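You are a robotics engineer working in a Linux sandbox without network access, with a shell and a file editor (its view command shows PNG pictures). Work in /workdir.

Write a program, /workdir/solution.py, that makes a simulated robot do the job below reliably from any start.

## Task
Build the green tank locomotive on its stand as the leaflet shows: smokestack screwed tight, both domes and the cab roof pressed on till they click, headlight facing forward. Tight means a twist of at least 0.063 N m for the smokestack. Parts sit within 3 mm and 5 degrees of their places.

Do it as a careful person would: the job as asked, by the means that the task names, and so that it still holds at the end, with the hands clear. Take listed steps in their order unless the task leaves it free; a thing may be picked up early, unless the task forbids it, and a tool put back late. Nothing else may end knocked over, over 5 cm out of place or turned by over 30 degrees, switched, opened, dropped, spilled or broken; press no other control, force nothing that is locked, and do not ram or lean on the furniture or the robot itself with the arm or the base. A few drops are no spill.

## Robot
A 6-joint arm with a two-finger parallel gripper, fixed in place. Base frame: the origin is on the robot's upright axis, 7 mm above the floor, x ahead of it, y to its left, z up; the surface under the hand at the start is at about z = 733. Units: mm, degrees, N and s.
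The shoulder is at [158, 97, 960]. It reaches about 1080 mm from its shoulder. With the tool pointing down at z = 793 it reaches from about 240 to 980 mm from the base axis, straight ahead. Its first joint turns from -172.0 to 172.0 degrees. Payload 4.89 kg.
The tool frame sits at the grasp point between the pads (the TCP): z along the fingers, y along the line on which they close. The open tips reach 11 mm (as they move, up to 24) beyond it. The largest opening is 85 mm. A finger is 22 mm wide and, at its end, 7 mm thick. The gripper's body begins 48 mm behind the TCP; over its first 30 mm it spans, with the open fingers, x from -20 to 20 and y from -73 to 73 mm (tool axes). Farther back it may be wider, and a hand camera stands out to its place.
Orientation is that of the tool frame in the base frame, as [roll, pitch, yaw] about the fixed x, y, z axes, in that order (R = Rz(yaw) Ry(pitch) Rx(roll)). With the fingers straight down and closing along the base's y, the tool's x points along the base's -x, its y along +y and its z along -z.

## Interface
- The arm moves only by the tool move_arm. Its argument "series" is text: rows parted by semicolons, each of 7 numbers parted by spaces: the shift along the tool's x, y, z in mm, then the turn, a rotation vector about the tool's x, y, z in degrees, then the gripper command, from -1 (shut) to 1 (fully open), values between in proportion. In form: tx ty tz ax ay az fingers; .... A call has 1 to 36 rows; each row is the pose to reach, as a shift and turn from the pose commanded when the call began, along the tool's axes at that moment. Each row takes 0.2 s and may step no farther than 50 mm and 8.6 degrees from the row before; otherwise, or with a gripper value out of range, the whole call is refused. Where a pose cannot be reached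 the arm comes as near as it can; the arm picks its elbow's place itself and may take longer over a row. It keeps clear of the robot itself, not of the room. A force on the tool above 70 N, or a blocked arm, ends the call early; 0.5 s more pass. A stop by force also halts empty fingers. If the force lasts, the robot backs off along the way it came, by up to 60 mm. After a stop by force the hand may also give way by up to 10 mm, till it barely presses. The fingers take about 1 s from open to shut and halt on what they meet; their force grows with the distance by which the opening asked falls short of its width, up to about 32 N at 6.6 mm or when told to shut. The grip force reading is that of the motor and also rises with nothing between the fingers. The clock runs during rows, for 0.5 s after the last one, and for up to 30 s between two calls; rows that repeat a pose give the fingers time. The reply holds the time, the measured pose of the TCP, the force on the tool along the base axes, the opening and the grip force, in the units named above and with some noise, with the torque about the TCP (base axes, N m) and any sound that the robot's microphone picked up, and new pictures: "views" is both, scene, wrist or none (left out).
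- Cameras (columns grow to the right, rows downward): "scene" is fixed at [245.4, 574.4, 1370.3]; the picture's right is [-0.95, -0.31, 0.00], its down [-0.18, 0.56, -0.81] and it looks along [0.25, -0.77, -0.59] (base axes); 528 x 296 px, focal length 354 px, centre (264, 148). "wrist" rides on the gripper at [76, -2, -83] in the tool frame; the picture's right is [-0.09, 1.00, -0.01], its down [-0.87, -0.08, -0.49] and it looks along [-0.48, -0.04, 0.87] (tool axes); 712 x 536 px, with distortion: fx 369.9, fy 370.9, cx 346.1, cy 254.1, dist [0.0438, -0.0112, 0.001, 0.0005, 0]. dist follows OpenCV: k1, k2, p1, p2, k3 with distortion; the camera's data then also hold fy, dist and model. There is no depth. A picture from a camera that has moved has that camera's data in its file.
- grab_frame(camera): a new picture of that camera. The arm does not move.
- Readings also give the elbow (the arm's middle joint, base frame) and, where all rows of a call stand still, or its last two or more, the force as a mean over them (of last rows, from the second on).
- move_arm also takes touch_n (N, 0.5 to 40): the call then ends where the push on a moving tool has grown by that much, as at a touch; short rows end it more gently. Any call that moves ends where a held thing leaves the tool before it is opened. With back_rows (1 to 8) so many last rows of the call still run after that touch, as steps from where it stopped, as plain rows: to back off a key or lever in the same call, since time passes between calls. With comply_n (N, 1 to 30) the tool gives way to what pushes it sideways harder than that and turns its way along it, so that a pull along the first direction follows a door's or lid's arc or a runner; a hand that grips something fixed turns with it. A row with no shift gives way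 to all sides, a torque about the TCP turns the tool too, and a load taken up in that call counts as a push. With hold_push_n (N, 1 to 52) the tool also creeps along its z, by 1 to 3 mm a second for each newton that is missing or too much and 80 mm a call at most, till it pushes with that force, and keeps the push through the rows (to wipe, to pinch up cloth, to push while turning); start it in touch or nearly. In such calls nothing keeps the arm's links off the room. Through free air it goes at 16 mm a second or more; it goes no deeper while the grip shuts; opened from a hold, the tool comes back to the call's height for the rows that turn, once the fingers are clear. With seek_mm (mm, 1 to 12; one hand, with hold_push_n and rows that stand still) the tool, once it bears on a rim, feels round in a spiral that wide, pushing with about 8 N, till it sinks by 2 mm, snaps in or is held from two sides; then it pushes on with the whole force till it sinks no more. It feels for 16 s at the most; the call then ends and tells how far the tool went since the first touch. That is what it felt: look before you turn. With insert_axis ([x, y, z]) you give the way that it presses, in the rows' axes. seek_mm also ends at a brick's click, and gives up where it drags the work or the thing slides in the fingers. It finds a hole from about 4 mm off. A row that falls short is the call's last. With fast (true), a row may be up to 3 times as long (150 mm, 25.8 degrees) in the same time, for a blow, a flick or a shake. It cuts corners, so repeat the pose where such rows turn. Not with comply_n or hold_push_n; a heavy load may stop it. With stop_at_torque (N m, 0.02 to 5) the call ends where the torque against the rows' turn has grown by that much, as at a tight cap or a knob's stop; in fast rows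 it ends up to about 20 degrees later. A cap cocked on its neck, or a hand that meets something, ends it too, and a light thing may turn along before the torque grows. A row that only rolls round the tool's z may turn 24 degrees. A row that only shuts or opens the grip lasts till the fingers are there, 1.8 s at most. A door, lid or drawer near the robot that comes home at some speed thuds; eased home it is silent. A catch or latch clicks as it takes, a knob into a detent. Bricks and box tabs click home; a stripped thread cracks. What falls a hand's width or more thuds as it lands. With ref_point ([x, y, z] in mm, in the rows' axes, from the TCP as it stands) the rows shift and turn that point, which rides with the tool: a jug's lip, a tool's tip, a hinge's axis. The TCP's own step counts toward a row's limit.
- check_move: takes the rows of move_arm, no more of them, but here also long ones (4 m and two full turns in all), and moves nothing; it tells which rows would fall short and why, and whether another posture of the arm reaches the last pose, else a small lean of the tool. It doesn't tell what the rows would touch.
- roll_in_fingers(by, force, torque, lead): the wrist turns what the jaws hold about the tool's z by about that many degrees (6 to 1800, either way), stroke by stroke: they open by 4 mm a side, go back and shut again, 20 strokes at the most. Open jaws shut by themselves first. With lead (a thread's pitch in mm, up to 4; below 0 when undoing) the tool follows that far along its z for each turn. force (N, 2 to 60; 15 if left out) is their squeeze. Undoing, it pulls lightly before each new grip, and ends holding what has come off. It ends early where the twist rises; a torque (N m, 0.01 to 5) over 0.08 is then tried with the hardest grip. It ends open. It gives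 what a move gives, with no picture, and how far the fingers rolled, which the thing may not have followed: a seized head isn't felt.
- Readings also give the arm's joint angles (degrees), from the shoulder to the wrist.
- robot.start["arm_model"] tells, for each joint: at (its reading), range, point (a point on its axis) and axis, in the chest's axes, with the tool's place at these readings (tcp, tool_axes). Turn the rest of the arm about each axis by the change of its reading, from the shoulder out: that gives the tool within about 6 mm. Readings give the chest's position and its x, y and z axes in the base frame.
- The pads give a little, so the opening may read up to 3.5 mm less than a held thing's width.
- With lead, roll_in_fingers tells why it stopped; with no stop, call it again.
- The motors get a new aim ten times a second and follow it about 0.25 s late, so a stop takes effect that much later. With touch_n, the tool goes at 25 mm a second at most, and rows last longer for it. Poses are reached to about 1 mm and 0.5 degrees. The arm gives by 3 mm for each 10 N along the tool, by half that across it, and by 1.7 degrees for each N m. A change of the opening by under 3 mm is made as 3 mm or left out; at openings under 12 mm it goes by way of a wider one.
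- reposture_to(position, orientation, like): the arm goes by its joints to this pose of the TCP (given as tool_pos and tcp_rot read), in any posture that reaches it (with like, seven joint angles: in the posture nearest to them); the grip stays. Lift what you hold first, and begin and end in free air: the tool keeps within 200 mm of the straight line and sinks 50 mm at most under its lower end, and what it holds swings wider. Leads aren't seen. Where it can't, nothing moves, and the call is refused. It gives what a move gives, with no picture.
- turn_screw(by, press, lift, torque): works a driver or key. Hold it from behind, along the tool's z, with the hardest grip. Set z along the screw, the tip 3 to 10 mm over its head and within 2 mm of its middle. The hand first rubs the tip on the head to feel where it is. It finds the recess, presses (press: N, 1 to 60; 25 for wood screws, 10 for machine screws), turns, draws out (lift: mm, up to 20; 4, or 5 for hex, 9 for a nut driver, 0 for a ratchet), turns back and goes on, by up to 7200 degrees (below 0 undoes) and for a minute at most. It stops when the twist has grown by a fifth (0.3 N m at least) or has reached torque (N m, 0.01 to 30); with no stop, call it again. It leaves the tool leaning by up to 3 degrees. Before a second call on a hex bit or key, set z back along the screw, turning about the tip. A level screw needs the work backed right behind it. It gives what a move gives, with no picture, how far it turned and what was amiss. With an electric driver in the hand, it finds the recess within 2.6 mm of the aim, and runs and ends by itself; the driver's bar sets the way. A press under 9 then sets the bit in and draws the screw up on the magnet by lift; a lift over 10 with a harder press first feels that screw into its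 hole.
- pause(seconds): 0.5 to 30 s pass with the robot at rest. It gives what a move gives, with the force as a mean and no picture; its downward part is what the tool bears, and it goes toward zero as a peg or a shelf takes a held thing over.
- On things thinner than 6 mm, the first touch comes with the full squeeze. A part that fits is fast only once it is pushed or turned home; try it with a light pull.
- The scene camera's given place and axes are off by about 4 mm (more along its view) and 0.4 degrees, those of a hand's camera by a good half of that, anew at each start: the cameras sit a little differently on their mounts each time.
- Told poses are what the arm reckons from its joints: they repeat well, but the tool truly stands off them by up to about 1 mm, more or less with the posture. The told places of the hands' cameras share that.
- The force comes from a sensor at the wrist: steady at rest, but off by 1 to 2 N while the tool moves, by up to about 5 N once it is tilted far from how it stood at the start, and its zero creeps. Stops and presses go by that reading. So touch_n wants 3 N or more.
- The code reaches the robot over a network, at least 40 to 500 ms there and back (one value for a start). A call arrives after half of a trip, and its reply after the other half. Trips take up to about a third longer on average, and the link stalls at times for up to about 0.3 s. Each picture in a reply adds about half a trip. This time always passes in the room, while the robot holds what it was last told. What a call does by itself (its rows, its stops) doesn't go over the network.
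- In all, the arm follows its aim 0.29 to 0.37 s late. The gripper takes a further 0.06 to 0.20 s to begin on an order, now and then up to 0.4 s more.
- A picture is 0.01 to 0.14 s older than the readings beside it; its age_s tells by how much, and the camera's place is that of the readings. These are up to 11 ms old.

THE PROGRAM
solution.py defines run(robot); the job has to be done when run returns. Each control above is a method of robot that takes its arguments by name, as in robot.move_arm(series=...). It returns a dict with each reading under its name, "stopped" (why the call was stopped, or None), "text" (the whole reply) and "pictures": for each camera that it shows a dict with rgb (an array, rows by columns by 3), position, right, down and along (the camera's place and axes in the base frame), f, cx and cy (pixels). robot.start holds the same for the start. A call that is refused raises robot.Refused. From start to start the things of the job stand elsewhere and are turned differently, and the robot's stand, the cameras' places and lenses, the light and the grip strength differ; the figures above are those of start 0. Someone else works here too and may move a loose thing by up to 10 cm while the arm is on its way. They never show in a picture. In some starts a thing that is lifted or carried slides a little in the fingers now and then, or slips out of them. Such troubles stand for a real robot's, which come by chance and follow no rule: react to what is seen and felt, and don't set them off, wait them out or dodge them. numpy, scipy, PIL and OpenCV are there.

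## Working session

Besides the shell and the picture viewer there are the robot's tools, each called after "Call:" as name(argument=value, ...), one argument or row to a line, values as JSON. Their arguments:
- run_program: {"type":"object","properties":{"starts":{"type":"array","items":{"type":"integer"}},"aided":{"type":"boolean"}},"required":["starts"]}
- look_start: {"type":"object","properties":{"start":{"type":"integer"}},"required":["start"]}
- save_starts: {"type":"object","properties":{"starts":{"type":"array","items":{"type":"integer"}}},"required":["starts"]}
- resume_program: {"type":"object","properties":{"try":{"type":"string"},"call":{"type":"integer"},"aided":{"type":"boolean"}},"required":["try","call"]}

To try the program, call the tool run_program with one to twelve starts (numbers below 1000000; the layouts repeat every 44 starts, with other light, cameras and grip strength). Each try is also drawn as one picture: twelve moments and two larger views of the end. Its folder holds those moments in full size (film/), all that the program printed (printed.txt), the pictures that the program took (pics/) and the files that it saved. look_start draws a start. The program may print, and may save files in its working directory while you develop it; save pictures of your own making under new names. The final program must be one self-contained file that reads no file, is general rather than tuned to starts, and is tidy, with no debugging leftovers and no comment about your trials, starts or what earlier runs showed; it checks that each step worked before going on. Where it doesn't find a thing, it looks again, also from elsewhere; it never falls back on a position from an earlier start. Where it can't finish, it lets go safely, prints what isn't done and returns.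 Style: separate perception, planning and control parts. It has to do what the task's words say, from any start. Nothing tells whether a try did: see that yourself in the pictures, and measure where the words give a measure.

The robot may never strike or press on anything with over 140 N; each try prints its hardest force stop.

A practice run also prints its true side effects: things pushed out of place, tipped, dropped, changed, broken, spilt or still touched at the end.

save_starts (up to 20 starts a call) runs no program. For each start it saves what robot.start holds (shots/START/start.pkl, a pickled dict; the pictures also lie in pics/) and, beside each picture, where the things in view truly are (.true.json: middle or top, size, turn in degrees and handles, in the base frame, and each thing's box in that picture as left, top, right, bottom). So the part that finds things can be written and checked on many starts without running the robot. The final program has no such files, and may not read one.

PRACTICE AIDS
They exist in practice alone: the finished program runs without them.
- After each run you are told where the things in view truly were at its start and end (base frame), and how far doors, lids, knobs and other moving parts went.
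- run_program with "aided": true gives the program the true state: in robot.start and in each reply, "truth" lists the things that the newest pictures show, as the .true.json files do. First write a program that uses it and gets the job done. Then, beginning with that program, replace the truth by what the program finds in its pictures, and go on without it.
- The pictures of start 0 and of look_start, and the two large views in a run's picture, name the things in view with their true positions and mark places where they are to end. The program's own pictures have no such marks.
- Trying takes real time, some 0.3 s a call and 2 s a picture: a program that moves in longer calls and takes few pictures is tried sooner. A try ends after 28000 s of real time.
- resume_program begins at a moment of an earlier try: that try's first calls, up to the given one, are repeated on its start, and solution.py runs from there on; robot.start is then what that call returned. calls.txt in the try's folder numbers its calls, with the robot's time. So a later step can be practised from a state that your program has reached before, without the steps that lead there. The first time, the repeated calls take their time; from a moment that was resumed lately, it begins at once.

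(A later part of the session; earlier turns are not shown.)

Call:
run_program(
  starts=[6,7,14,15,16,17,18,19,20,21,23,24],
)

```text
start 6: the program ran to its end; ended at 1232 s after 445 calls; force stops 0; side effects: none; picture: runs/028_start6/film.png
truly, at the start (base frame, mm): red driving wheelset middle [740.0, -241.0, 767.0], turned -52.0 degrees; red driving wheelset middle [589.0, -211.0, 767.0], turned 169.0 degrees; red driving wheelset middle [694.0, -339.0, 767.0], turned -83.0 degrees; can motor middle [675.0, -225.0, 770.0], turned 30.0 degrees; cylinder block middle [348.0, -739.0, 763.0], turned 130.0 degrees; running board middle [432.0, -453.0, 764.0], turned 39.0 degrees; side tank middle [621.0, -512.0, 766.0], turned 12.0 degrees; side tank middle [840.0, -292.0, 766.0], turned -33.0 degrees; green boiler middle [215.0, -531.0, 770.0], turned -128.0 degrees; green cab middle [431.0, -734.0, 775.0], turned -63.0 degrees; coal bunker middle [353.0, -435.0, 766.0], turned -42.0 degrees; red headlight middle [568.0, -637.0, 752.0], turned -60.0 degrees; cab roof middle [312.0, -662.0, 761.0], turned 165.0 degrees; smokestack middle [478.0, -307.0, 761.0], turned 166.0 degrees; green sand dome middle [441.0, -666.0, 761.0], turned 44.0 degrees; brass steam dome middle [260.0, -660.0, 762.0], turned -96.0 degrees
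truly, at the end (base frame, mm): red driving wheelset middle [578.0, -454.0, 783.0], turned 48.0 degrees; red driving wheelset middle [533.0, -503.0, 783.0], turned -133.0 degrees; red driving wheelset middle [555.0, -479.0, 783.0], turned -132.0 degrees; cylinder block middle [598.0, -432.0, 788.0], turned 48.0 degrees; running board middle [553.0, -481.0, 797.0], turned -132.0 degrees; side tank middle [567.0, -497.0, 815.0], turned 47.0 degrees; side tank middle [535.0, -468.0, 815.0], turned -134.0 degrees; green boiler middle [569.0, -464.0, 824.0], turned -133.0 degrees; green cab middle [517.0, -520.0, 824.0], turned -133.0 degrees; coal bunker middle [498.0, -541.0, 814.0], turned 48.0 degrees; red headlight middle [606.0, -424.0, 844.0], turned -133.0 degrees; cab roof middle [517.0, -520.0, 847.0], turned -133.0 degrees; smokestack middle [594.0, -438.0, 848.0], turned -123.0 degrees; green sand dome middle [571.0, -462.0, 845.0], turned 54.0 degrees; brass steam dome middle [548.0, -487.0, 847.0], turned -72.0 degrees; locomotive frame stand middle [553.0, -481.0, 781.0], turned -133.0 degrees
The locomotive is built.

start 7: the program ran to its end; ended at 1516 s after 604 calls; force stops 0; side effects: none; picture: runs/028_start7/film.png
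truly, at the start (base frame, mm): red driving wheelset middle [748.0, -88.0, 755.0], turned -63.0 degrees; red driving wheelset middle [805.0, -232.0, 751.0], turned 66.0 degrees; red driving wheelset middle [638.0, -189.0, 755.0], turned 137.0 degrees; can motor middle [769.0, -265.0, 759.0], turned -148.0 degrees; cylinder block middle [790.0, -16.0, 751.0], turned 150.0 degrees; running board middle [617.0, -19.0, 752.0], turned 30.0 degrees; side tank middle [594.0, -222.0, 755.0], turned -78.0 degrees; side tank middle [850.0, -150.0, 755.0], turned 70.0 degrees; green boiler middle [646.0, -458.0, 764.0], turned 65.0 degrees; green cab middle [462.0, -251.0, 764.0], turned 9.0 degrees; coal bunker middle [421.0, -332.0, 754.0], turned 118.0 degrees; cab roof middle [457.0, -636.0, 746.0], turned -32.0 degrees
truly, at the end (base frame, mm): red driving wheelset middle [676.0, -261.0, 772.0], turned -122.0 degrees; red driving wheelset middle [657.0, -289.0, 772.0], turned 58.0 degrees; red driving wheelset middle [639.0, -319.0, 772.0], turned 58.0 degrees; cylinder block middle [691.0, -235.0, 777.0], turned 58.0 degrees; running board middle [655.0, -293.0, 787.0], turned -122.0 degrees; side tank middle [673.0, -307.0, 804.0], turned -122.0 degrees; side tank middle [635.0, -282.0, 804.0], turned 56.0 degrees; green boiler middle [668.0, -272.0, 813.0], turned -123.0 degrees; green cab middle [626.0, -339.0, 813.0], turned 58.0 degrees; coal bunker middle [611.0, -363.0, 804.0], turned -122.0 degrees; red headlight middle [698.0, -226.0, 834.0], turned -123.0 degrees; cab roof middle [626.0, -339.0, 838.0], turned 58.0 degrees; smokestack middle [688.0, -241.0, 839.0], turned 38.0 degrees; green sand dome middle [669.0, -270.0, 835.0], turned 81.0 degrees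; brass steam dome middle [650.0, -299.0, 837.0], turned 54.0 degrees; locomotive frame stand middle [655.0, -293.0, 770.0], turned -122.0 degrees
The locomotive is built.

start 14: the program did not end by itself; ended at 44 s after 28 calls; force stops 0; side effects: none; picture: runs/028_start14/film.png
truly, at the start (base frame, mm): red driving wheelset middle [635.0, -440.0, 755.0], turned 114.0 degrees; red driving wheelset middle [621.0, -322.0, 755.0], turned -29.0 degrees; red driving wheelset middle [727.0, -446.0, 755.0], turned 27.0 degrees; can motor middle [428.0, -318.0, 758.0], turned -2.0 degrees; cylinder block middle [-16.0, -619.0, 751.0], turned 49.0 degrees; running board middle [306.0, -471.0, 752.0], turned 37.0 degrees; side tank middle [325.0, -352.0, 751.0], turned 83.0 degrees; side tank middle [504.0, -284.0, 754.0], turned 56.0 degrees; green boiler middle [31.0, -733.0, 760.0], turned -16.0 degrees; green cab middle [182.0, -698.0, 763.0], turned -95.0 degrees; coal bunker middle [683.0, -493.0, 754.0], turned 109.0 degrees; cab roof middle [61.0, -593.0, 749.0], turned 131.0 degrees; smokestack middle [116.0, -785.0, 749.0], turned 143.0 degrees; brass steam dome middle [196.0, -797.0, 751.0], turned -130.0 degrees
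truly, at the end (base frame, mm): can motor middle [428.0, -318.0, 758.0], turned -2.0 degrees; cylinder block middle [-16.0, -619.0, 751.0], turned 49.0 degrees; running board middle [306.0, -471.0, 752.0], turned 37.0 degrees; side tank middle [325.0, -352.0, 751.0], turned 83.0 degrees; side tank middle [504.0, -284.0, 754.0], turned 56.0 degrees; green boiler middle [31.0, -733.0, 760.0], turned -16.0 degrees; green cab middle [182.0, -698.0, 763.0], turned -95.0 degrees; red headlight middle [304.0, -747.0, 740.0], turned 164.0 degrees; cab roof middle [61.0, -593.0, 749.0], turned 131.0 degrees; smokestack middle [116.0, -785.0, 749.0], turned 143.0 degrees; green sand dome middle [469.0, -596.0, 749.0], turned -46.0 degrees; brass steam dome middle [196.0, -797.0, 751.0], turned -130.0 degrees; locomotive frame stand middle [380.0, -568.0, 770.0], turned -148.0 degrees; tank locomotive kit board middle [355.0, -527.0, 740.0], turned -148.0 degrees; tank locomotive leaflet middle [575.0, -736.0, 866.0], turned -151.0 degrees

start 15: the program did not end by itself; ended at 43 s after 28 calls; force stops 0; side effects: none; picture: runs/028_start15/film.png
truly, at the start (base frame, mm): red driving wheelset middle [716.0, -398.0, 762.0], turned 150.0 degrees; red driving wheelset middle [482.0, -235.0, 762.0], turned -57.0 degrees; red driving wheelset middle [702.0, -130.0, 762.0], turned -32.0 degrees; can motor middle [383.0, -404.0, 766.0], turned -125.0 degrees; cylinder block middle [808.0, -293.0, 758.0], turned -40.0 degrees; running board middle [446.0, -391.0, 759.0], turned 68.0 degrees; side tank middle [660.0, -446.0, 762.0], turned -109.0 degrees; side tank middle [650.0, -237.0, 762.0], turned 102.0 degrees; green boiler middle [579.0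, -574.0, 771.0], turned -112.0 degrees; green cab middle [423.0, -707.0, 771.0], turned 59.0 degrees; coal bunker middle [402.0, -625.0, 761.0], turned -116.0 degrees; red headlight middle [305.0, -499.0, 755.0], turned 113.0 degrees; cab roof middle [343.0, -752.0, 756.0], turned 66.0 degrees; smokestack middle [270.0, -635.0, 756.0], turned 32.0 degrees; green sand dome middle [211.0, -616.0, 756.0], turned -127.0 degrees; brass steam dome middle [225.0, -549.0, 758.0], turned -128.0 degrees
truly, at the end (base frame, mm): red driving wheelset middle [716.0, -398.0, 762.0], turned 150.0 degrees; red driving wheelset middle [482.0, -235.0, 762.0], turned -57.0 degrees; can motor middle [383.0, -404.0, 766.0], turned -125.0 degrees; running board middle [446.0, -391.0, 759.0], turned 68.0 degrees; side tank middle [660.0, -446.0, 762.0], turned -109.0 degrees; green boiler middle [579.0, -574.0, 771.0], turned -112.0 degrees; green cab middle [423.0, -707.0, 771.0], turned 59.0 degrees; coal bunker middle [402.0, -625.0, 761.0], turned -116.0 degrees; red headlight middle [305.0, -499.0, 755.0], turned 113.0 degrees; cab roof middle [343.0, -752.0, 756.0], turned 66.0 degrees; smokestack middle [270.0, -635.0, 756.0], turned 32.0 degrees; green sand dome middle [211.0, -616.0, 756.0], turned -127.0 degrees; brass steam dome middle [225.0, -549.0, 758.0], turned -128.0 degrees; locomotive frame stand middle [538.0, -470.0, 778.0], turned -130.0 degrees; tank locomotive kit board middle [500.0, -438.0, 747.0], turned -130.0 degrees; tank locomotive leaflet middle [729.0, -653.0, 872.0], turned -121.0 degrees

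start 16: the program ran to its end; ended at 1308 s after 463 calls; force stops 0; side effects: none; picture: runs/028_start16/film.png
truly, at the start (base frame, mm): red driving wheelset middle [712.0, -17.0, 752.0], turned -59.0 degrees; red driving wheelset middle [824.0, -272.0, 743.0], turned -39.0 degrees; red driving wheelset middle [469.0, -73.0, 752.0], turned 62.0 degrees; can motor middle [544.0, 1.0, 755.0], turned 27.0 degrees; cylinder block middle [630.0, 35.0, 748.0], turned -157.0 degrees; running board middle [475.0, -189.0, 749.0], turned -131.0 degrees; side tank middle [796.0, -98.0, 751.0], turned 18.0 degrees; side tank middle [629.0, -134.0, 751.0], turned 154.0 degrees; green boiler middle [354.0, -184.0, 760.0], turned 43.0 degrees; green cab middle [298.0, -275.0, 760.0], turned -126.0 degrees; coal bunker middle [272.0, -606.0, 749.0], turned -87.0 degrees; red headlight middle [224.0, -534.0, 745.0], turned 139.0 degrees; cab roof middle [186.0, -360.0, 746.0], turned -121.0 degrees; smokestack middle [381.0, -558.0, 746.0], turned -140.0 degrees; green sand dome middle [440.0, -440.0, 746.0], turned -15.0 degrees; brass steam dome middle [477.0, -424.0, 747.0], turned 14.0 degrees
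truly, at the end (base frame, mm): red driving wheelset middle [476.0, -312.0, 768.0], turned -133.0 degrees; red driving wheelset middle [521.0, -262.0, 768.0], turned -132.0 degrees; red driving wheelset middle [498.0, -287.0, 768.0], turned 48.0 degrees; cylinder block middle [541.0, -240.0, 773.0], turned -133.0 degrees; running board middle [496.0, -289.0, 783.0], turned -132.0 degrees; side tank middle [478.0, -276.0, 800.0], turned 48.0 degrees; side tank middle [511.0, -305.0, 800.0], turned -131.0 degrees; green boiler middle [511.0, -272.0, 809.0], turned -132.0 degrees; green cab middle [460.0, -329.0, 809.0], turned -132.0 degrees; coal bunker middle [441.0, -350.0, 800.0], turned 48.0 degrees; red headlight middle [547.0, -231.0, 830.0], turned -133.0 degrees; cab roof middle [460.0, -329.0, 833.0], turned -132.0 degrees; smokestack middle [536.0, -245.0, 834.0], turned 125.0 degrees; green sand dome middle [513.0, -270.0, 830.0], turned -4.0 degrees; brass steam dome middle [490.0, -295.0, 832.0], turned 63.0 degrees; locomotive frame stand middle [496.0, -289.0, 766.0], turned -132.0 degrees
The locomotive is built.

start 17: the program ran to its end; ended at 762 s after 283 calls; force stops 0; side effects: none; picture: runs/028_start17/film.png
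truly, at the start (base frame, mm): red driving wheelset middle [888.0, -108.0, 768.0], turned -53.0 degrees; red driving wheelset middle [579.0, -167.0, 768.0], turned 12.0 degrees; red driving wheelset middle [581.0, -281.0, 768.0], turned -99.0 degrees; can motor middle [756.0, -106.0, 772.0], turned -105.0 degrees; cylinder block middle [643.0, -226.0, 764.0], turned -170.0 degrees; running board middle [453.0, -315.0, 761.0], turned -141.0 degrees; side tank middle [671.0, -36.0, 768.0], turned -144.0 degrees; side tank middle [683.0, -196.0, 768.0], turned -73.0 degrees; green boiler middle [581.0, -636.0, 777.0], turned -123.0 degrees; green cab middle [343.0, -604.0, 777.0], turned -172.0 degrees; coal bunker middle [369.0, -481.0, 767.0], turned 123.0 degrees; cab roof middle [438.0, -512.0, 762.0], turned 98.0 degrees; smokestack middle [738.0, -375.0, 762.0], turned -47.0 degrees
truly, at the end (base frame, mm): can motor middle [484.0, -684.0, 806.0], turned -90.0 degrees; running board middle [485.0, -671.0, 800.0], turned -90.0 degrees; side tank middle [507.0, -673.0, 817.0], turned -90.0 degrees; side tank middle [357.0, -714.0, 752.0], turned -102.0 degrees; green boiler middle [515.0, -325.0, 777.0], turned -148.0 degrees; green cab middle [343.0, -604.0, 777.0], turned -172.0 degrees; coal bunker middle [369.0, -482.0, 767.0], turned 123.0 degrees; cab roof middle [438.0, -512.0, 762.0], turned 98.0 degrees; smokestack middle [740.0, -373.0, 762.0], turned 29.0 degrees; brass steam dome middle [613.0, -559.0, 764.0], turned -82.0 degrees
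Not done: the boiler could not be put on: it no longer lies where it was; still to be put on: left side tank, right side tank, boiler, cab, coal bunker, smokestack, sand dome, steam dome, cab roof, headlight.

start 18: the program ran to its end; ended at 1304 s after 453 calls; force stops 0; side effects: none; picture: runs/028_start18/film.png
truly, at the start (base frame, mm): red driving wheelset middle [874.0, -372.0, 744.0], turned -46.0 degrees; red driving wheelset middle [633.0, -241.0, 753.0], turned 151.0 degrees; red driving wheelset middle [565.0, -262.0, 753.0], turned -165.0 degrees; can motor middle [536.0, -607.0, 756.0], turned -41.0 degrees; cylinder block middle [758.0, -257.0, 749.0], turned 79.0 degrees; running board middle [490.0, -414.0, 750.0], turned 44.0 degrees; side tank middle [347.0, -463.0, 752.0], turned 52.0 degrees; side tank middle [775.0, -318.0, 752.0], turned -112.0 degrees; green boiler middle [441.0, -675.0, 761.0], turned 47.0 degrees; green cab middle [643.0, -531.0, 761.0], turned -113.0 degrees; coal bunker middle [342.0, -793.0, 752.0], turned -115.0 degrees; red headlight middle [320.0, -647.0, 746.0], turned 167.0 degrees; cab roof middle [283.0, -682.0, 747.0], turned 17.0 degrees; smokestack middle [393.0, -338.0, 738.0], turned 87.0 degrees; green sand dome middle [348.0, -618.0, 747.0], turned -165.0 degrees; brass steam dome middle [457.0, -713.0, 748.0], turned -9.0 degrees
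truly, at the end (base frame, mm): red driving wheelset middle [574.0, -487.0, 769.0], turned -138.0 degrees; red driving wheelset middle [524.0, -532.0, 769.0], turned 42.0 degrees; red driving wheelset middle [550.0, -509.0, 769.0], turned -138.0 degrees; cylinder block middle [596.0, -467.0, 774.0], turned 42.0 degrees; running board middle [547.0, -512.0, 784.0], turned -138.0 degrees; side tank middle [530.0, -497.0, 801.0], turned 42.0 degrees; side tank middle [560.0, -530.0, 801.0], turned -138.0 degrees; green boiler middle [564.0, -495.0, 810.0], turned -139.0 degrees; green cab middle [507.0, -548.0, 810.0], turned -138.0 degrees; coal bunker middle [486.0, -567.0, 801.0], turned 42.0 degrees; red headlight middle [605.0, -459.0, 831.0], turned -138.0 degrees; cab roof middle [507.0, -548.0, 834.0], turned 42.0 degrees; smokestack middle [591.0, -472.0, 835.0], turned -99.0 degrees; green sand dome middle [566.0, -494.0, 831.0], turned -144.0 degrees; brass steam dome middle [540.0, -516.0, 833.0], turned 57.0 degrees; locomotive frame stand middle [547.0, -512.0, 767.0], turned -138.0 degrees
The locomotive is built.

start 19: the program ran to its end; ended at 1386 s after 494 calls; force stops 0; side effects: none; picture: runs/028_start19/film.png
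truly, at the start (base frame, mm): red driving wheelset middle [547.0, 106.0, 753.0], turned 40.0 degrees; red driving wheelset middle [442.0, 150.0, 753.0], turned 68.0 degrees; red driving wheelset middle [636.0, 170.0, 753.0], turned -134.0 degrees; can motor middle [407.0, 212.0, 756.0], turned -55.0 degrees; cylinder block middle [676.0, 263.0, 740.0], turned -18.0 degrees; running board middle [431.0, -43.0, 750.0], turned 103.0 degrees; side tank middle [345.0, 185.0, 736.0], turned 71.0 degrees; side tank middle [621.0, 9.0, 752.0], turned 103.0 degrees; green boiler middle [603.0, -358.0, 761.0], turned -126.0 degrees; green cab middle [387.0, -414.0, 761.0], turned -8.0 degrees; coal bunker middle [376.0, -343.0, 752.0], turned 73.0 degrees; cab roof middle [495.0, -412.0, 747.0], turned -60.0 degrees; smokestack middle [370.0, -297.0, 747.0], turned 6.0 degrees; green sand dome middle [608.0, -146.0, 747.0], turned -29.0 degrees; brass steam dome middle [367.0, -266.0, 748.0], turned 87.0 degrees
truly, at the end (base frame, mm): red driving wheelset middle [550.0, -59.0, 769.0], turned 89.0 degrees; red driving wheelset middle [549.0, -92.0, 769.0], turned 89.0 degrees; red driving wheelset middle [551.0, -25.0, 769.0], turned -91.0 degrees; cylinder block middle [552.0, 4.0, 774.0], turned -91.0 degrees; running board middle [550.0, -63.0, 783.0], turned -91.0 degrees; side tank middle [528.0, -64.0, 800.0], turned -92.0 degrees; side tank middle [572.0, -65.0, 800.0], turned 89.0 degrees; green boiler middle [550.0, -38.0, 809.0], turned -92.0 degrees; green cab middle [548.0, -115.0, 809.0], turned 89.0 degrees; coal bunker middle [548.0, -143.0, 800.0], turned -91.0 degrees; red headlight middle [552.0, 15.0, 830.0], turned -92.0 degrees; cab roof middle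 [548.0, -115.0, 833.0], turned -92.0 degrees; smokestack middle [552.0, -3.0, 834.0], turned 124.0 degrees; green sand dome middle [550.0, -36.0, 830.0], turned 17.0 degrees; brass steam dome middle [549.0, -69.0, 832.0], turned 92.0 degrees; locomotive frame stand middle [550.0, -62.0, 767.0], turned -91.0 degrees
The locomotive is built.

start 20: the program did not end by itself; ended at 50 s after 28 calls; force stops 0; side effects: none; picture: runs/028_start20/film.png
truly, at the start (base frame, mm): red driving wheelset middle [459.0, -529.0, 763.0], turned 34.0 degrees; red driving wheelset middle [512.0, -478.0, 763.0], turned -58.0 degrees; red driving wheelset middle [563.0, -332.0, 763.0], turned -176.0 degrees; can motor middle [669.0, -184.0, 767.0], turned 123.0 degrees; cylinder block middle [52.0, -498.0, 759.0], turned -93.0 degrees; running board middle [368.0, -316.0, 760.0], turned 22.0 degrees; side tank middle [717.0, -357.0, 763.0], turned -17.0 degrees; side tank middle [567.0, -150.0, 763.0], turned 145.0 degrees; green boiler middle [282.0, -662.0, 772.0], turned -149.0 degrees; green cab middle [133.0, -470.0, 772.0], turned -159.0 degrees; coal bunker middle [623.0, -259.0, 762.0], turned 15.0 degrees; red headlight middle [213.0, -581.0, 756.0], turned -59.0 degrees; cab roof middle [245.0, -526.0, 757.0], turned -43.0 degrees; smokestack middle [387.0, -590.0, 757.0], turned -154.0 degrees; green sand dome middle [290.0, -585.0, 757.0], turned 172.0 degrees; locomotive frame stand middle [449.0, -440.0, 778.0], turned -145.0 degrees
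truly, at the end (base frame, mm): red driving wheelset middle [459.0, -529.0, 763.0], turned 34.0 degrees; red driving wheelset middle [512.0, -478.0, 763.0], turned -58.0 degrees; red driving wheelset middle [563.0, -332.0, 763.0], turned -176.0 degrees; can motor middle [669.0, -184.0, 767.0], turned 123.0 degrees; cylinder block middle [52.0, -498.0, 759.0], turned -93.0 degrees; running board middle [368.0, -316.0, 760.0], turned 22.0 degrees; side tank middle [717.0, -357.0, 763.0], turned -17.0 degrees; side tank middle [567.0, -150.0, 763.0], turned 145.0 degrees; green boiler middle [282.0, -662.0, 772.0], turned -149.0 degrees; green cab middle [133.0, -470.0, 772.0], turned -159.0 degrees; coal bunker middle [623.0, -259.0, 762.0], turned 15.0 degrees; red headlight middle [213.0, -581.0, 756.0], turned -59.0 degrees; cab roof middle [245.0, -526.0, 757.0], turned -43.0 degrees; smokestack middle [387.0, -590.0, 757.0], turned -154.0 degrees; green sand dome middle [290.0, -585.0, 757.0], turned 172.0 degrees; brass steam dome middle [132.0, -567.0, 759.0], turned 3.0 degrees

start 21: the program ran to its end; ended at 1396 s after 468 calls; force stops 0; side effects: none; picture: runs/028_start21/film.png
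truly, at the start (base frame, mm): red driving wheelset middle [650.0, -329.0, 759.0], turned -59.0 degrees; red driving wheelset middle [574.0, -3.0, 759.0], turned 90.0 degrees; red driving wheelset middle [736.0, -99.0, 759.0], turned 82.0 degrees; can motor middle [556.0, -60.0, 763.0], turned 40.0 degrees; cylinder block middle [698.0, -126.0, 755.0], turned 61.0 degrees; running board middle [420.0, -338.0, 756.0], turned 54.0 degrees; side tank middle [471.0, -172.0, 759.0], turned 25.0 degrees; side tank middle [380.0, -284.0, 759.0], turned 48.0 degrees; green boiler middle [345.0, -589.0, 768.0], turned -133.0 degrees; green cab middle [247.0, -597.0, 768.0], turned 70.0 degrees; coal bunker middle [429.0, -517.0, 758.0], turned 45.0 degrees; red headlight middle [227.0, -684.0, 744.0], turned 38.0 degrees; cab roof middle [359.0, -686.0, 753.0], turned 110.0 degrees; smokestack middle [514.0, -218.0, 753.0], turned 41.0 degrees; green sand dome middle [161.0, -566.0, 753.0], turned -58.0 degrees; brass steam dome middle [285.0, -407.0, 755.0], turned 130.0 degrees
truly, at the end (base frame, mm): red driving wheelset middle [533.0, -353.0, 777.0], turned -125.0 degrees; red driving wheelset middle [512.0, -382.0, 777.0], turned 55.0 degrees; red driving wheelset middle [492.0, -410.0, 777.0], turned 55.0 degrees; cylinder block middle [551.0, -329.0, 782.0], turned 55.0 degrees; running board middle [510.0, -385.0, 791.0], turned -126.0 degrees; side tank middle [490.0, -373.0, 810.0], turned 53.0 degrees; side tank middle [528.0, -401.0, 810.0], turned 54.0 degrees; green boiler middle [524.0, -365.0, 819.0], turned -127.0 degrees; green cab middle [478.0, -431.0, 819.0], turned 53.0 degrees; coal bunker middle [460.0, -455.0, 809.0], turned 54.0 degrees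; red headlight middle [558.0, -319.0, 840.0], turned -126.0 degrees; cab roof middle [478.0, -431.0, 844.0], turned 53.0 degrees; smokestack middle [547.0, -334.0, 845.0], turned -76.0 degrees; green sand dome middle [526.0, -363.0, 841.0], turned -68.0 degrees; brass steam dome middle [505.0, -391.0, 843.0], turned 134.0 degrees; locomotive frame stand middle [510.0, -385.0, 774.0], turned -125.0 degrees
The locomotive is built.

start 23: the program ran to its end; ended at 1367 s after 472 calls; force stops 0; side effects: none; picture: runs/028_start23/film.png
truly, at the start (base frame, mm): red driving wheelset middle [689.0, -363.0, 769.0], turned 159.0 degrees; red driving wheelset middle [725.0, -115.0, 769.0], turned -35.0 degrees; red driving wheelset middle [452.0, -228.0, 769.0], turned 158.0 degrees; can motor middle [753.0, -204.0, 772.0], turned -1.0 degrees; cylinder block middle [602.0, -143.0, 765.0], turned -120.0 degrees; running board middle [465.0, -301.0, 766.0], turned 42.0 degrees; side tank middle [493.0, -158.0, 768.0], turned -48.0 degrees; side tank middle [590.0, -94.0, 768.0], turned -26.0 degrees; green boiler middle [331.0, -327.0, 778.0], turned -115.0 degrees; green cab middle [433.0, -550.0, 778.0], turned 170.0 degrees; coal bunker middle [284.0, -668.0, 768.0], turned -165.0 degrees; red headlight middle [245.0, -563.0, 762.0], turned -20.0 degrees; cab roof middle [536.0, -503.0, 763.0], turned 118.0 degrees; smokestack middle [164.0, -595.0, 754.0], turned -136.0 degrees; green sand dome middle [207.0, -565.0, 763.0], turned 170.0 degrees; brass steam dome middle [334.0, -628.0, 765.0], turned 18.0 degrees
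truly, at the end (base frame, mm): red driving wheelset middle [565.0, -359.0, 786.0], turned -136.0 degrees; red driving wheelset middle [539.0, -384.0, 786.0], turned -136.0 degrees; red driving wheelset middle [514.0, -408.0, 786.0], turned -136.0 degrees; cylinder block middle [587.0, -339.0, 791.0], turned -136.0 degrees; running board middle [536.0, -387.0, 801.0], turned -137.0 degrees; side tank middle [551.0, -405.0, 819.0], turned 45.0 degrees; side tank middle [519.0, -371.0, 819.0], turned 42.0 degrees; green boiler middle [554.0, -370.0, 829.0], turned -136.0 degrees; green cab middle [496.0, -426.0, 829.0], turned -136.0 degrees; coal bunker middle [474.0, -445.0, 819.0], turned 43.0 degrees; red headlight middle [594.0, -331.0, 850.0], turned -136.0 degrees; cab roof middle [496.0, -426.0, 854.0], turned 44.0 degrees; smokestack middle [581.0, -344.0, 855.0], turned 57.0 degrees; green sand dome middle [556.0, -368.0, 851.0], turned -143.0 degrees; brass steam dome middle [531.0, -393.0, 853.0], turned 30.0 degrees; locomotive frame stand middle [536.0, -387.0, 784.0], turned -136.0 degrees
The locomotive is built.

start 24: the program ran to its end; ended at 1466 s after 561 calls; force stops 0; side effects: none; picture: runs/028_start24/film.png
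truly, at the start (base frame, mm): red driving wheelset middle [624.0, -121.0, 762.0], turned 96.0 degrees; red driving wheelset middle [757.0, -130.0, 762.0], turned -129.0 degrees; red driving wheelset middle [636.0, -237.0, 762.0], turned -42.0 degrees; can motor middle [692.0, -175.0, 765.0], turned -14.0 degrees; cylinder block middle [809.0, -191.0, 758.0], turned -42.0 degrees; running board middle [478.0, -361.0, 758.0], turned 60.0 degrees; side tank middle [462.0, -284.0, 761.0], turned -122.0 degrees; side tank middle [577.0, -165.0, 761.0], turned -157.0 degrees; green boiler middle [366.0, -644.0, 770.0], turned -9.0 degrees; green cab middle [427.0, -729.0, 770.0], turned 43.0 degrees; coal bunker middle [540.0, -563.0, 760.0], turned 135.0 degrees; cab roof middle [388.0, -360.0, 755.0], turned 9.0 degrees; smokestack middle [329.0, -743.0, 751.0], turned -151.0 degrees; brass steam dome middle [400.0, -481.0, 757.0], turned 135.0 degrees
truly, at the end (base frame, mm): red driving wheelset middle [593.0, -405.0, 778.0], turned 47.0 degrees; red driving wheelset middle [569.0, -431.0, 778.0], turned -133.0 degrees; red driving wheelset middle [546.0, -456.0, 778.0], turned -133.0 degrees; cylinder block middle [613.0, -383.0, 783.0], turned -133.0 degrees; running board middle [567.0, -433.0, 793.0], turned -133.0 degrees; side tank middle [550.0, -419.0, 810.0], turned -134.0 degrees; side tank middle [582.0, -450.0, 810.0], turned -132.0 degrees; green boiler middle [584.0, -415.0, 819.0], turned -133.0 degrees; green cab middle [531.0, -472.0, 819.0], turned 47.0 degrees; coal bunker middle [511.0, -494.0, 810.0], turned 47.0 degrees; cab roof middle [531.0, -472.0, 843.0], turned 47.0 degrees; smokestack middle [609.0, -389.0, 844.0], turned -155.0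 degrees; green sand dome middle [586.0, -413.0, 841.0], turned -20.0 degrees; brass steam dome middle [562.0, -438.0, 842.0], turned 140.0 degrees; locomotive frame stand middle [567.0, -433.0, 776.0], turned -133.0 degrees; tank locomotive kit board middle [532.0, -400.0, 746.0], turned -132.0 degrees
Not done: the headlight could not be put on: the hand cannot get at it; still to be put on: headlight.
```

```bash
cd /workdir; cat runs/028_start14/printed.txt runs/028_start14/log.txt | tail; free -m; cat /sys/fs/cgroup/memory.max /sys/fs/cgroup/memory.peak /sys/fs/cgroup/memory.events 2>/dev/null; df -h /workdir | tail -1; du -sh runs; python dev/rep.py 028 | grep -v "heading" | cut -c1-330
```

```text
calibrated 0.95 [ 0.41 -2.01 -1.97] 0.57
               total        used        free      shared  buff/cache   available
Mem:            3983         344        3604          13         261        3639
Swap:              0           0           0
/dev/vda        252G  5.6G   76G   7% /
4.2G	runs
== 028_start14 calibrated 0.95 [ 0.41 -2.01 -1.97] 0.57 calibrated 0.95 [ 0.41 -2.01 -1.97] 0.57
== 028_start15 calibrated 0.99 [-0.03  0.83 -6.41] 0.55 calibrated 0.99 [-0.03  0.83 -6.41] 0.55
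== 028_start16 calibrated 0.94 [-2.59 -1.34 -0.8 ] 0.62 END 463 1160.3
  middle wheelset 0@48 : low [ 0.1 -0.1 14.5] [-0.1 -0.1 14.7] [ 0.4 -0.1 14.3] [ 0. -0.1 14.7] [ 0.1 -0.3 14.5] [ 0.7 -0.  1. ]
  running board 0@140 : low [ 0.1 -0.3 17.2] [-0.7 -0.1 0.4]
  smokestack 0@265 : SETBACK it no longer lies where it was
  smokestack 1@269 : regrasp | regrasp | rolled 480.0 | tw 22.3 | rolled T425.0 | tw T9.7
== 028_start17 calibrated 0.95 [ 1.15  1.35 -0.26] 0.55 END 283 673.25
  boiler 0@188 : SETBACK it has shifted in the fingers
  boiler 1@200 : SETBACK something lies where it was to be put down
  boiler 2@206 : SETBACK something lies where it was to be put down
  boiler 3@212 : SETBACK something lies where it was to be put down
  boiler 4@218 : SETBACK something lies where it was to be put down
  boiler 5@224 : SETBACK something lies where it was to be put down
  boiler 6@230 : SETBACK something lies where it was to be put down
  boiler 7@236 : SETBACK something lies where it was to be put down
  boiler 8@242 : SUNK [0.5 4.1 0.5] [0.19, 0.32, 0.39] | SETBACK something lies where it was to be put down
  boiler 9@248 : model [-0.1 -0.  -0. ] 0.1 | seated left side tank 0.0 0.0 0.0 0.0 | seated left side tank 0.59 1.37 0.11 2118.76 | REASSESS 0.11 -1.0 [(0.13, array([ 7.8, 14.9]))] | seated right side tank 0.0 0.0 0.0 0.0 | seated right side tank 0.3 0.39 0.11 2180.97 | REASSESS 0.11 -1.0 [(0.12, array([ 7.3, 12.4]))] | SETBACK
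== 028_start18 calibrated 0.94 [ 0.45 -0.14 -0.31] 0.62 END 453 1214.85
  front wheelset 0@68 : located 0.41 [ 356.4  -124.2     5.27] [0.33 0.   0.94]
  boiler 0@189 : low [-0.5 -0.1 12.9] [ 0.4 0.5 12.7] [ 0.2 -0.4 5.7] [-0.5 0.8 5.7] [0.3 0.4 0.6]
  cab 0@220 : regrasp
  smokestack 0@277 : regrasp | rolled 480.0 | tw 22.5 | rolled T362.0 | tw T9.7
== 028_start19 calibrated 0.93 [-0.98  0.93  1.4 ] 0.59 END 494 1242.22
  rear wheelset 0@28 : SETBACK it no longer lies where it was
  left side tank 0@162 : regrasp | regrasp
  boiler 0@234 : low [ 0.1 -0.4 13. ] [ 0.3 1.1 12.5] [-0.6 0.5 12.7] [ 1.7 -0.1 12.2] [-0.5 -1. 12.5] [-0.9 -0.1 12.6] [ 1.3 -2. 12.7] [ 1. -0.3 0.7]
  smokestack 0@311 : regrasp | rolled 480.0 | tw 22.2 | rolled T425.0 | tw T11.41 | model [-0.2 -1.  -0.4] 0.63
== 028_start20 calibrated 0.98 [-0.33 -0.35 -4.38] 0.64 calibrated 0.98 [-0.33 -0.35 -4.38] 0.64
== 028_start21 calibrated 0.98 [-2.41  1.39 -4.29] 0.57 END 468 1250.0
  smokestack 0@249 : regrasp | rolled 480.0 | tw 22.3 | rolled 480.0 | tw 22.51 | rolled T150.0 | tw T15.5 | model [-0.5 -0.9 -0.4] 0.56
  sand dome 0@312 : SETBACK it no longer lies where it was
  sand dome 1@318 : seated sand dome 0.69 0.13 0.47 258.03 | seated sand dome 0.87 1.34 0.46 370.76 | REASSESS 0.46 0.02 [(0.47, array([1.8, 7.2]))] | seated sand dome 0.51 0.42 0.45 255.15 | seated sand dome 0.38 0.95 0.44 377.31 | REASSESS 0.44 0.02 [(0.52, array([ 1.7, 13.3]))]
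== 028_start23 calibrated 0.98 [-3.63 -1.34  2.1 ] 0.53 END 472 1279.04
  cab 0@209 : low [ 0.1 -0.6 33.8] [-0.9 0.2 4.7] [-0.2 0.2 6. ] [ 0.5 -0.1 6.1] [-0.9 -0.5 -0.1]
  smokestack 0@260 : regrasp | regrasp | rolled 480.0 | tw 22.3 | rolled 480.0 | tw 22.4 | rolled T233.0 | tw T11.11
  sand dome 0@339 : seated sand dome 0.62 0.15 0.41 250.47 | seated sand dome 0.98 0.58 0.4 379.77 | REASSESS 0.4 0.03 [(0.43, array([2.4, 3.4]))] | seated sand dome 0.82 0.4 0.47 250.63 | seated sand dome 0.86 0.78 0.43 380.69 | REASSESS 0.43 0.03 [(0.5, array([ 1.7, 11.1]))]
== 028_start24 calibrated 0.95 [-0.48 -3.02 -5.07] 0.68 END 561 1335.81
  middle wheelset 0@48 : low [0.6 0.6 9.9] [ 0.4 0.1 10.6] [ 0.2 0.1 12.8] [ 0.1 -0. 12.5] [ 0.2 0.5 -0.1]
  boiler 0@198 : low [-0.5 -1.2 13.5] [ 0.4 -0.3 0.3]
  coal bunker 0@242 : SETBACK the arm fell short of its aim (stopped in row 11: the held thing left the tool; the commanded pose is now the measured one)
  smokestack 0@283 : rolled 480.0 | tw 22.1 | rolled 480.0 | tw 22.3 | rolled T54.0 | tw T15.1
  headlight 0@430 : SETBACK the hand cannot get at it
  headlight 1@434 : SETBACK the hand cannot get at it
  headlight 2@448 : SETBACK the hand cannot get at it
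  headlight 3@461 : SETBACK the hand cannot get at it
  headlight 4@475 : SETBACK the hand cannot get at it
  headlight 5@489 : SETBACK the hand cannot get at it
  headlight 6@502 : SETBACK the hand cannot get at it
  headlight 7@516 : SETBACK the hand cannot get at it
  headlight 8@530 : SETBACK the hand cannot get at it
  headlight 9@543 : SETBACK the hand cannot get at it
== 028_start6 calibrated 0.93 [-0.23 -0.81  5.14] 0.66 END 445 1066.04
  front wheelset 0@68 : SETBACK it no longer lies where it was
  cylinder block 0@103 : low [-0.6 -1.  7. ] [-1. -0.2 6.6] [-1. -0.3 0.1]
  running board 0@148 : SUNK [-0.4  3.8 -0.3] [0.3, 0.78, 0.78]
  cab 0@229 : SUNK [ 0.1  2.7 -0. ] [0.34, 0.58, 0.58]
  smokestack 0@269 : regrasp | rolled 480.0 | tw 22.01 | rolled T405.0 | tw T14.1
== 028_start7 calibrated 0.96 [ 0.13 -1.3   3.5 ] 0.68 END 604 1306.2
  found 17
  motor 0@108 : low [-0.2 -0.1 8.8] [-0.2 -0.1 9. ] [-0.2 0.  8.8] [ 0.1 -0.3 8.8] [-0.1 0.1 9.1] [ 0.5 -0.6 9.8] [-0.2 0.  9. ] [-0.1 -0.3 8.9] | low [ 0.2 -0.3 9.2] [0.6 0.6 9.8] [0.5 0.8 9.7] [-0.7 0.7 9.9] [-0.1 -1.3 9.8] [-0.4 -0.4 9.1] [ 2.9 -0.6 10.7] [ 0.1 -0.1 9. ] | low [ 0. -0.3 9.4] [-0.8 -0.6 10. ] [0.6 0.4 9.8] [ 0
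  boiler 0@273 : low [ 0.2 -0.6 12.9] [ 0.5 -0.1 0.5]
  coal bunker 0@317 : SUNK [0.1 2.7 0. ] [0.33, 0.67, 0.75]
  smokestack 0@338 : regrasp | regrasp | SETBACK the arm fell short of its aim (stopped in row 11: the held thing left the tool; the commanded pose is now the measured one)
  smokestack 1@383 : seated smokestack 1.02 0.92 0.28 1167.36 | REASSESS 0.28 -0.66 [(0.3, array([ 4.4, 15.2])), (0.67, array([102.6, 173.8]))] | regrasp | SETBACK it slipped out of the fingers
  smokestack 2@412 : regrasp | rolled 480.0 | tw 22.4 | rolled T359.0 | tw T15.0
```

```bash
cd /workdir && sed -n '/^boiler 0/,/^boiler 3/p' runs/028_start17/log.txt | cut -c1-170; echo; sed -n '/^headlight 0/,/^headlight 1/p' runs/028_start24/log.txt | cut -c1-170; echo;  sed -n '/^motor 0/,/^running/p' runs/028_start7/log.txt | grep -v "model\|lowered" | cut -c1-170; sed -n '/^smokestack 0/,/rolled/p' runs/028_start7/log.txt | grep -v "model\|seated" | cut -c1-170; cat dev/pics.py
```

```text
boiler 0 call 188 517.3
  former 0.62 0.62 [0.01 0.03]
 located 0.62 [-277.94  -95.39   22.74] [-0.  0.  1.]
 plan 31.94 0.18 0.14 47.94 47.94 [ 0.   -0.   -1.   19.01  0.   39.09]
  grip 31.94 32.8 50.7 [-0.3 -0.3  0.8] [0.22 0.54 0.04]
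  hand [ 0.33  0.17 -0.03  0.18 -0.03  0.12] [ 0.36  0.19 -0.06  0.19 -0.02  0.11] [0.54 0.54 0.54] 
  hand [ 0.06 -0.11  0.05  0.14 -0.   -0.2 ] [ 0.17 -0.12  0.16  0.37  0.33 -0.29] [0.28 0.28 0.29] 
  host [ 0.55  0.04  0.01  0.01 -0.02 -0.13] [  0.88 455.09]
SETBACK it has shifted in the fingers
boiler 1 call 200 551.7
  hand [ 0.05  0.15  0.16  0.07 -0.03  0.35] [-1.42  0.28  5.5   0.08  6.27  0.24] [0.26 0.27 0.34] 
  set down 26.15
SETBACK something lies where it was to be put down
boiler 2 call 206 564.1
  hand [ 0.02  0.04  0.11  0.09 -0.24  0.07] [-1.44  0.11  5.88  0.26  7.48 -0.12] [0.3  0.3  0.37] 
  set down 27.27
SETBACK something lies where it was to be put down
boiler 3 call 212 576.8

headlight 0 call 430 1130.3
  former 0.6 0.6 [0.18 0.8 ]
 located 0.6 [-106.82 -114.86   -1.19] [0. 0. 1.]
SETBACK the hand cannot get at it
headlight 1 call 434 1140.4

motor 0 call 108 277.5
  former 0.71 0.71 [0.04 0.1 ]
 located 0.72 [ 88.94 -85.97  17.28] [-0. -0.  1.]
 plan 14.91 0.75 0.58 30.91 30.91 [ 0.   -0.   -1.    0.    0.   38.72]
  grip 14.91 15.2 80.8 [ 0.9 -0.8  0.5] [-0.05  0.03 -0.37]
  hand [-0.03  0.08  0.16  0.06  0.14 -0.05] [-0.14  0.08  0.33  0.07  0.21 -0.05] [0.73 0.73 0.73] 
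  hand [-0.3  -0.11 -0.21  0.02  0.42 -0.03] [-0.4  -0.16 -0.03  0.07  0.78 -0.1 ] [0.64 0.65 0.65] 
  host [-0.36 -0.03 -0.01 -0.06 -0.06  0.01] [   0.63 4603.04]
  pushed [-0.14 -0.3   8.92] [0.2 0.1 0.5] 
  hand [-0.27  0.32 -0.15  0.35  0.22 -0.04] [-0.44  0.37  0.02  0.45  0.22 -0.12] [0.61 0.61 0.62] 
  host [ 0.01 -0.06  0.25 -0.06 -0.07 -0.  ] [   0.61 4609.01]
  pushed [ 0.11 -0.12  9.02] [ 0.5 -0.4  0. ] 
  hand [ 0.09 -0.22  0.15 -0.21 -0.13 -0.01] [-0.1  -0.26  0.39 -0.26 -0.12 -0.  ] [0.63 0.64 0.63] 
  host [-0.32 -0.23  0.1  -0.09 -0.11  0.01] [   0.6  4553.56]
  pushed [ 0.16 -0.1   9.01] [ 0.5 -0.3  0.6] 
SETBACK it would not go on
motor 1 call 180 398.0
  hand [-0.02 -0.05  0.05 -0.13  0.03 -0.01] [-0.19 -0.05  0.29 -0.23  0.13 -0.07] [0.67 0.67 0.67] 
  set down -1.34
  former 0.75 0.75 [0.05 0.53]
 located 0.76 [-254.97  119.7    17.71] [-0.  0.  1.]
 plan 14.91 0.16 0.85 30.91 30.91 [ 0.   -0.   -1.    0.   -0.   38.72]
  grip 14.91 15.2 53.7 [ 0.1 -0.6  0.5] [-0.23 -0.29  0.23]
  hand [-0.16 -0.06  0.21  0.05  0.16  1.11] [-0.32 -0.08  0.44  0.08  0.27  1.22] [0.78 0.78 0.78] 
  hand [-0.24  0.02 -0.18  0.04  0.15 -0.02] [-0.32  0.06 -0.13  0.18  0.19 -0.03] [0.65 0.65 0.65] 
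  host [-0.26 -0.08  0.02 -0.05 -0.02 -0.04] [   0.71 3184.74]
  seated motor 0.4 0.71 0.67 682.36
running board 0 call 212 473.9
smokestack 0 call 338 812.4
  former 0.73 0.74 [0.5 1.3]
 located 0.72 [-345.24  -13.29    7.66] [ 1.   -0.01  0.03]
 regrasp 15.29 0.49 0.08 31.29 31.29 [  1.    -0.     0.   -20.97   0.    15.77]
  grip 15.29 15.2 51.1 [-0.1 -0.7  0.9] [ 0.51  0.   -0.05]
  hand [ 0.35 -0.22 -0.05 -0.05 -1.14 -1.27] [ 0.4  -0.22 -0.12 -0.07 -1.56 -1.34] [0.62 0.62 0.62] 
  hand [-0.04 -0.06 -0.09  0.   -0.1   0.12] [ 0.04 -0.07 -0.21  0.02 -0.36  0.27] [0.69 0.7  0.7 ] 
  set down -0.06
  former 0.73 0.75 [0.55 3.34]
 located 0.72 [-179.56  119.81    8.13] [ 1.   -0.01  0.03]
 regrasp 15.29 5.58 2.8 31.29 31.29 [  0.5    0.    -0.87 -15.77  -0.    29.08]
  grip 15.29 14.7 80.9 [-3.6 -2.7  3.2] [-0.44  0.38  0.4 ]
  hand [-0.1   0.2   0.1  -0.64 -0.39  1.63] [-0.16  0.2   0.17 -0.75 -0.42  1.69] [0.8 0.8 0.8] 
  hand [-0.04  0.18 -0.02 -0.04 -0.18  0.03] [-0.05  0.24 -0.04 -0.22 -0.42  0.13] [0.8  0.81 0.81] 
  set down 0.0
  former 0.75 0.75 [0.03 0.68]
 located 0.75 [ 44.92 120.12  11.52] [ 0. -0.  1.]
 plan 15.29 0.06 0.21 31.29 31.29 [ 0.   -0.   -1.    0.    0.   31.48]
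  grip 15.29 15.2 80.6 [-0.4  0.1  1.1] [-0.19  0.3   0.3 ]
  hand [-0.12  0.16 -0.17  0.31 -0.02 -0.09] [-0.06  0.16 -0.25  0.35 -0.05 -0.1 ] [0.86 0.86 0.86] 
SETBACK the arm fell short of its aim (stopped in row 11: the held thing left the tool; the commanded pose is now the measured one)
smokestack 1 call 383 926.5
  REASSESS 0.28 -0.66 [(0.3, array([ 4.4, 15.2])), (0.67, array([102.6, 173.8]))]
  hunted [('cab roof', 0.47), ('smokestack', 0.4), ('steam dome', 0.91), ('sand dome', 0.96), ('headlight', 0.65), ('smokestack', 0.76)]
  former 0.73 0.71 [0.52 3.43]
 located 0.73 [91.66 66.29  7.29] [1.   0.01 0.06]
 regrasp 15.29 7.78 2.79 23.29 31.29 [  0.5    0.    -0.87 -15.77   0.    29.08]
  grip 15.29 15.2 48.8 [2.1 0.2 0.2] [0.09 0.43 0.12]
  hand [ 0.24 -0.26  0.01 -0.36 -0.14  0.86] [ 0.27 -0.26 -0.02 -0.41 -0.16  0.89] [0.81 0.81 0.81] 
  hand [-0.27  0.16 -0.2  -0.04 -0.08  0.02] [-0.34  0.19 -0.17 -0.1  -0.28  0.02] [0.8 0.8 0.8] 
  set down 17.28
SETBACK it slipped out of the fingers
smokestack 2 call 412 999.9
  hunted [('cab roof', 0.47), ('smokestack', 0.4), ('steam dome', 0.91), ('sand dome', 0.96), ('headlight', 0.65), ('smokestack', 0.75), ('sand dome', 0.38), ('sand dome'
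  former 0.62 0.67 [0.64 8.73]
 located 0.61 [109.59 154.03   8.03] [ 1.   -0.    0.04]
 regrasp 15.29 5.44 2.79 31.29 31.29 [  0.5    0.    -0.87 -15.77  -0.    29.08]
  grip 15.29 15.2 50.4 [-3.  -1.4 -1.1] [-0.13  0.1   0.02]
  hand [-0.09  0.12  0.08 -0.47 -0.52  1.09] [-0.14  0.13  0.13 -0.57 -0.58  1.13] [0.83 0.83 0.83] 
  hand [-0.03 -0.05 -0.   -0.03 -0.1   0.03] [-0.1  -0.07  0.06 -0.04 -0.24  0.07] [0.85 0.86 0.86] 
  set down 0.27
  former 0.75 0.75 [0.02 4.57]
 located 0.75 [-135.09  119.44   11.72] [ 0. -0.  1.]
 plan 15.29 0.02 0.52 31.29 31.29 [ 0.    0.   -1.    0.    0.   31.48]
  grip 15.29 15.2 49.0 [-0.2  0.9  1.1] [-0.12  0.19 -0.2 ]
  hand [ 0.24  0.27 -0.06  0.03 -0.05  0.2 ] [ 0.31  0.28 -0.15  0.02 -0.07  0.22] [0.87 0.87 0.87] 
  hand [-0.02 -0.19 -0.03  0.02 -0.01 -0.01] [-0.03 -0.22 -0.03  0.1  -0.04 -0.06] [0.83 0.83 0.83] 
  host [ 0.1   0.26 -0.03  0.17  0.12  0.28] [  0.62 750.84]
  lowered [-0.39 -0.57 -0.4 ] [-1.2  0.   1.1] 
  rolled None 480.0 [-0.28 -0.47 -0.78] 
"""python pics.py run first last [x y z half] : crops round a point of the stand frame"""
from env import *
rn,a,b=sys.argv[1],int(sys.argv[2]),int(sys.argv[3]); P=list(map(float,sys.argv[4:])) or [0,0,60,110]
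R=load(rn); s=state(rn,a); L=[]
for n in range(a,b+1):
    if n in R and R[n].get('pictures'):
        v=View(full(R[n]),correction=s.C); p=carry(s.stand.frame,np.array(P[:3])*s.scale); c=v.pixels(p)
        if not v.inside(c): continue
        N=260; z=N/2/(P[3]*v.focal/np.linalg.norm(p-v.camera[:3,3])); im=(255*(v.rgb[:,:,::-1]/255)**0.7).astype(np.uint8)
        im=cv2.warpAffine(im,np.array([[z,0,N/2-c[0]*z],[0,z,N/2-c[1]*z]]),(N,N),flags=cv2.INTER_CUBIC); cv2.putText(im,str(n),(2,14),0,0.5,(255,0,255),1); L.append(im)
sheet(L[:24],6); print(len(L))
```

View /workdir/runs/028_start17/film.png

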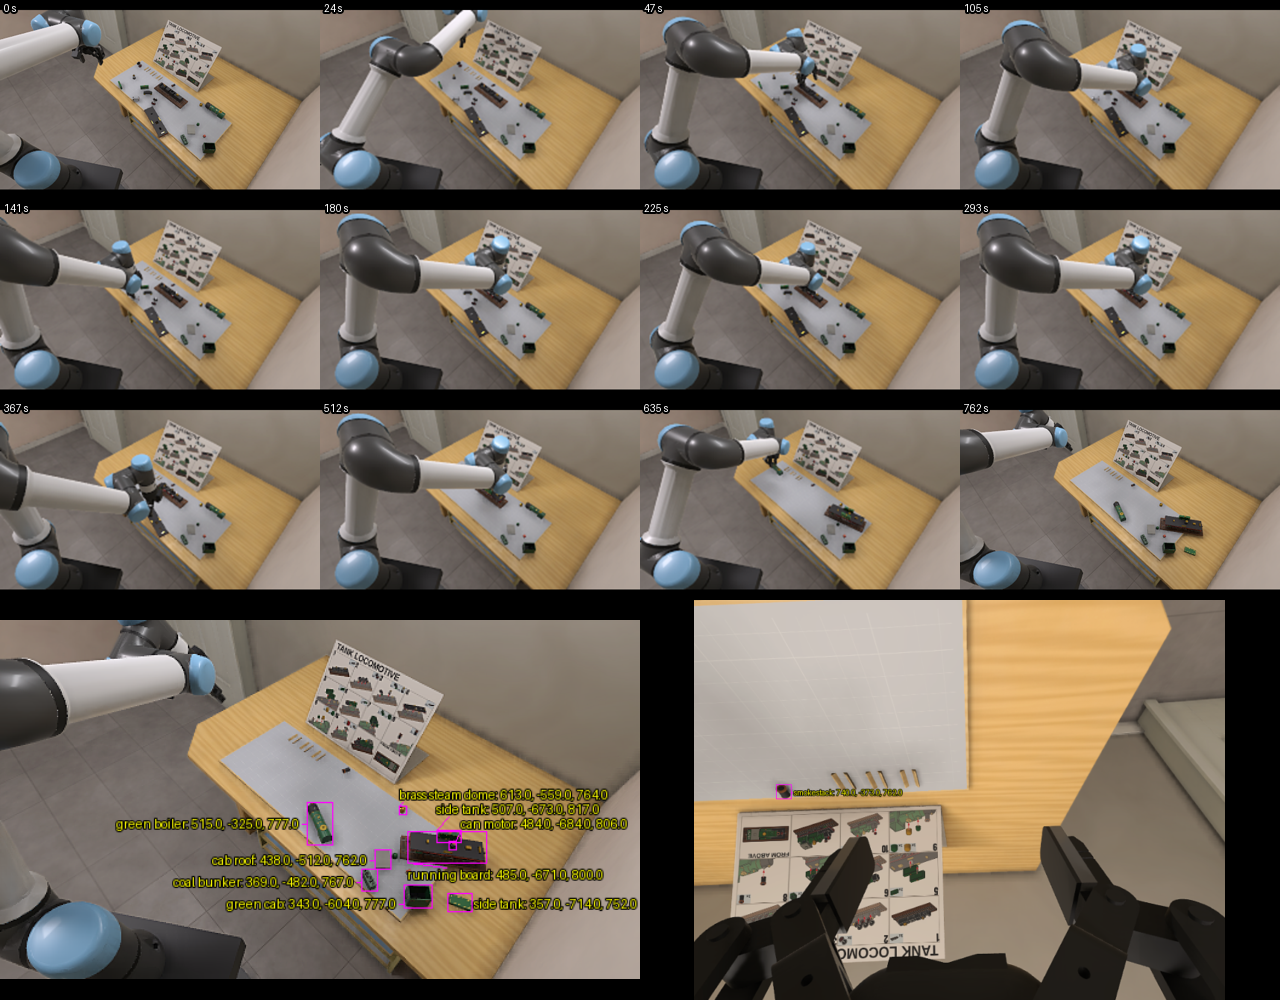

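```bash
cd /workdir && python -c "
import cv2,numpy as np
a=cv2.imread('runs/028_start17/sheet0.jpg'); b=cv2.imread('runs/028_start17/sheet1.jpg'); cv2.imwrite('tmp/a.jpg',np.vstack([a[800:],b[:200]]))"
```

```text
(no output)
```

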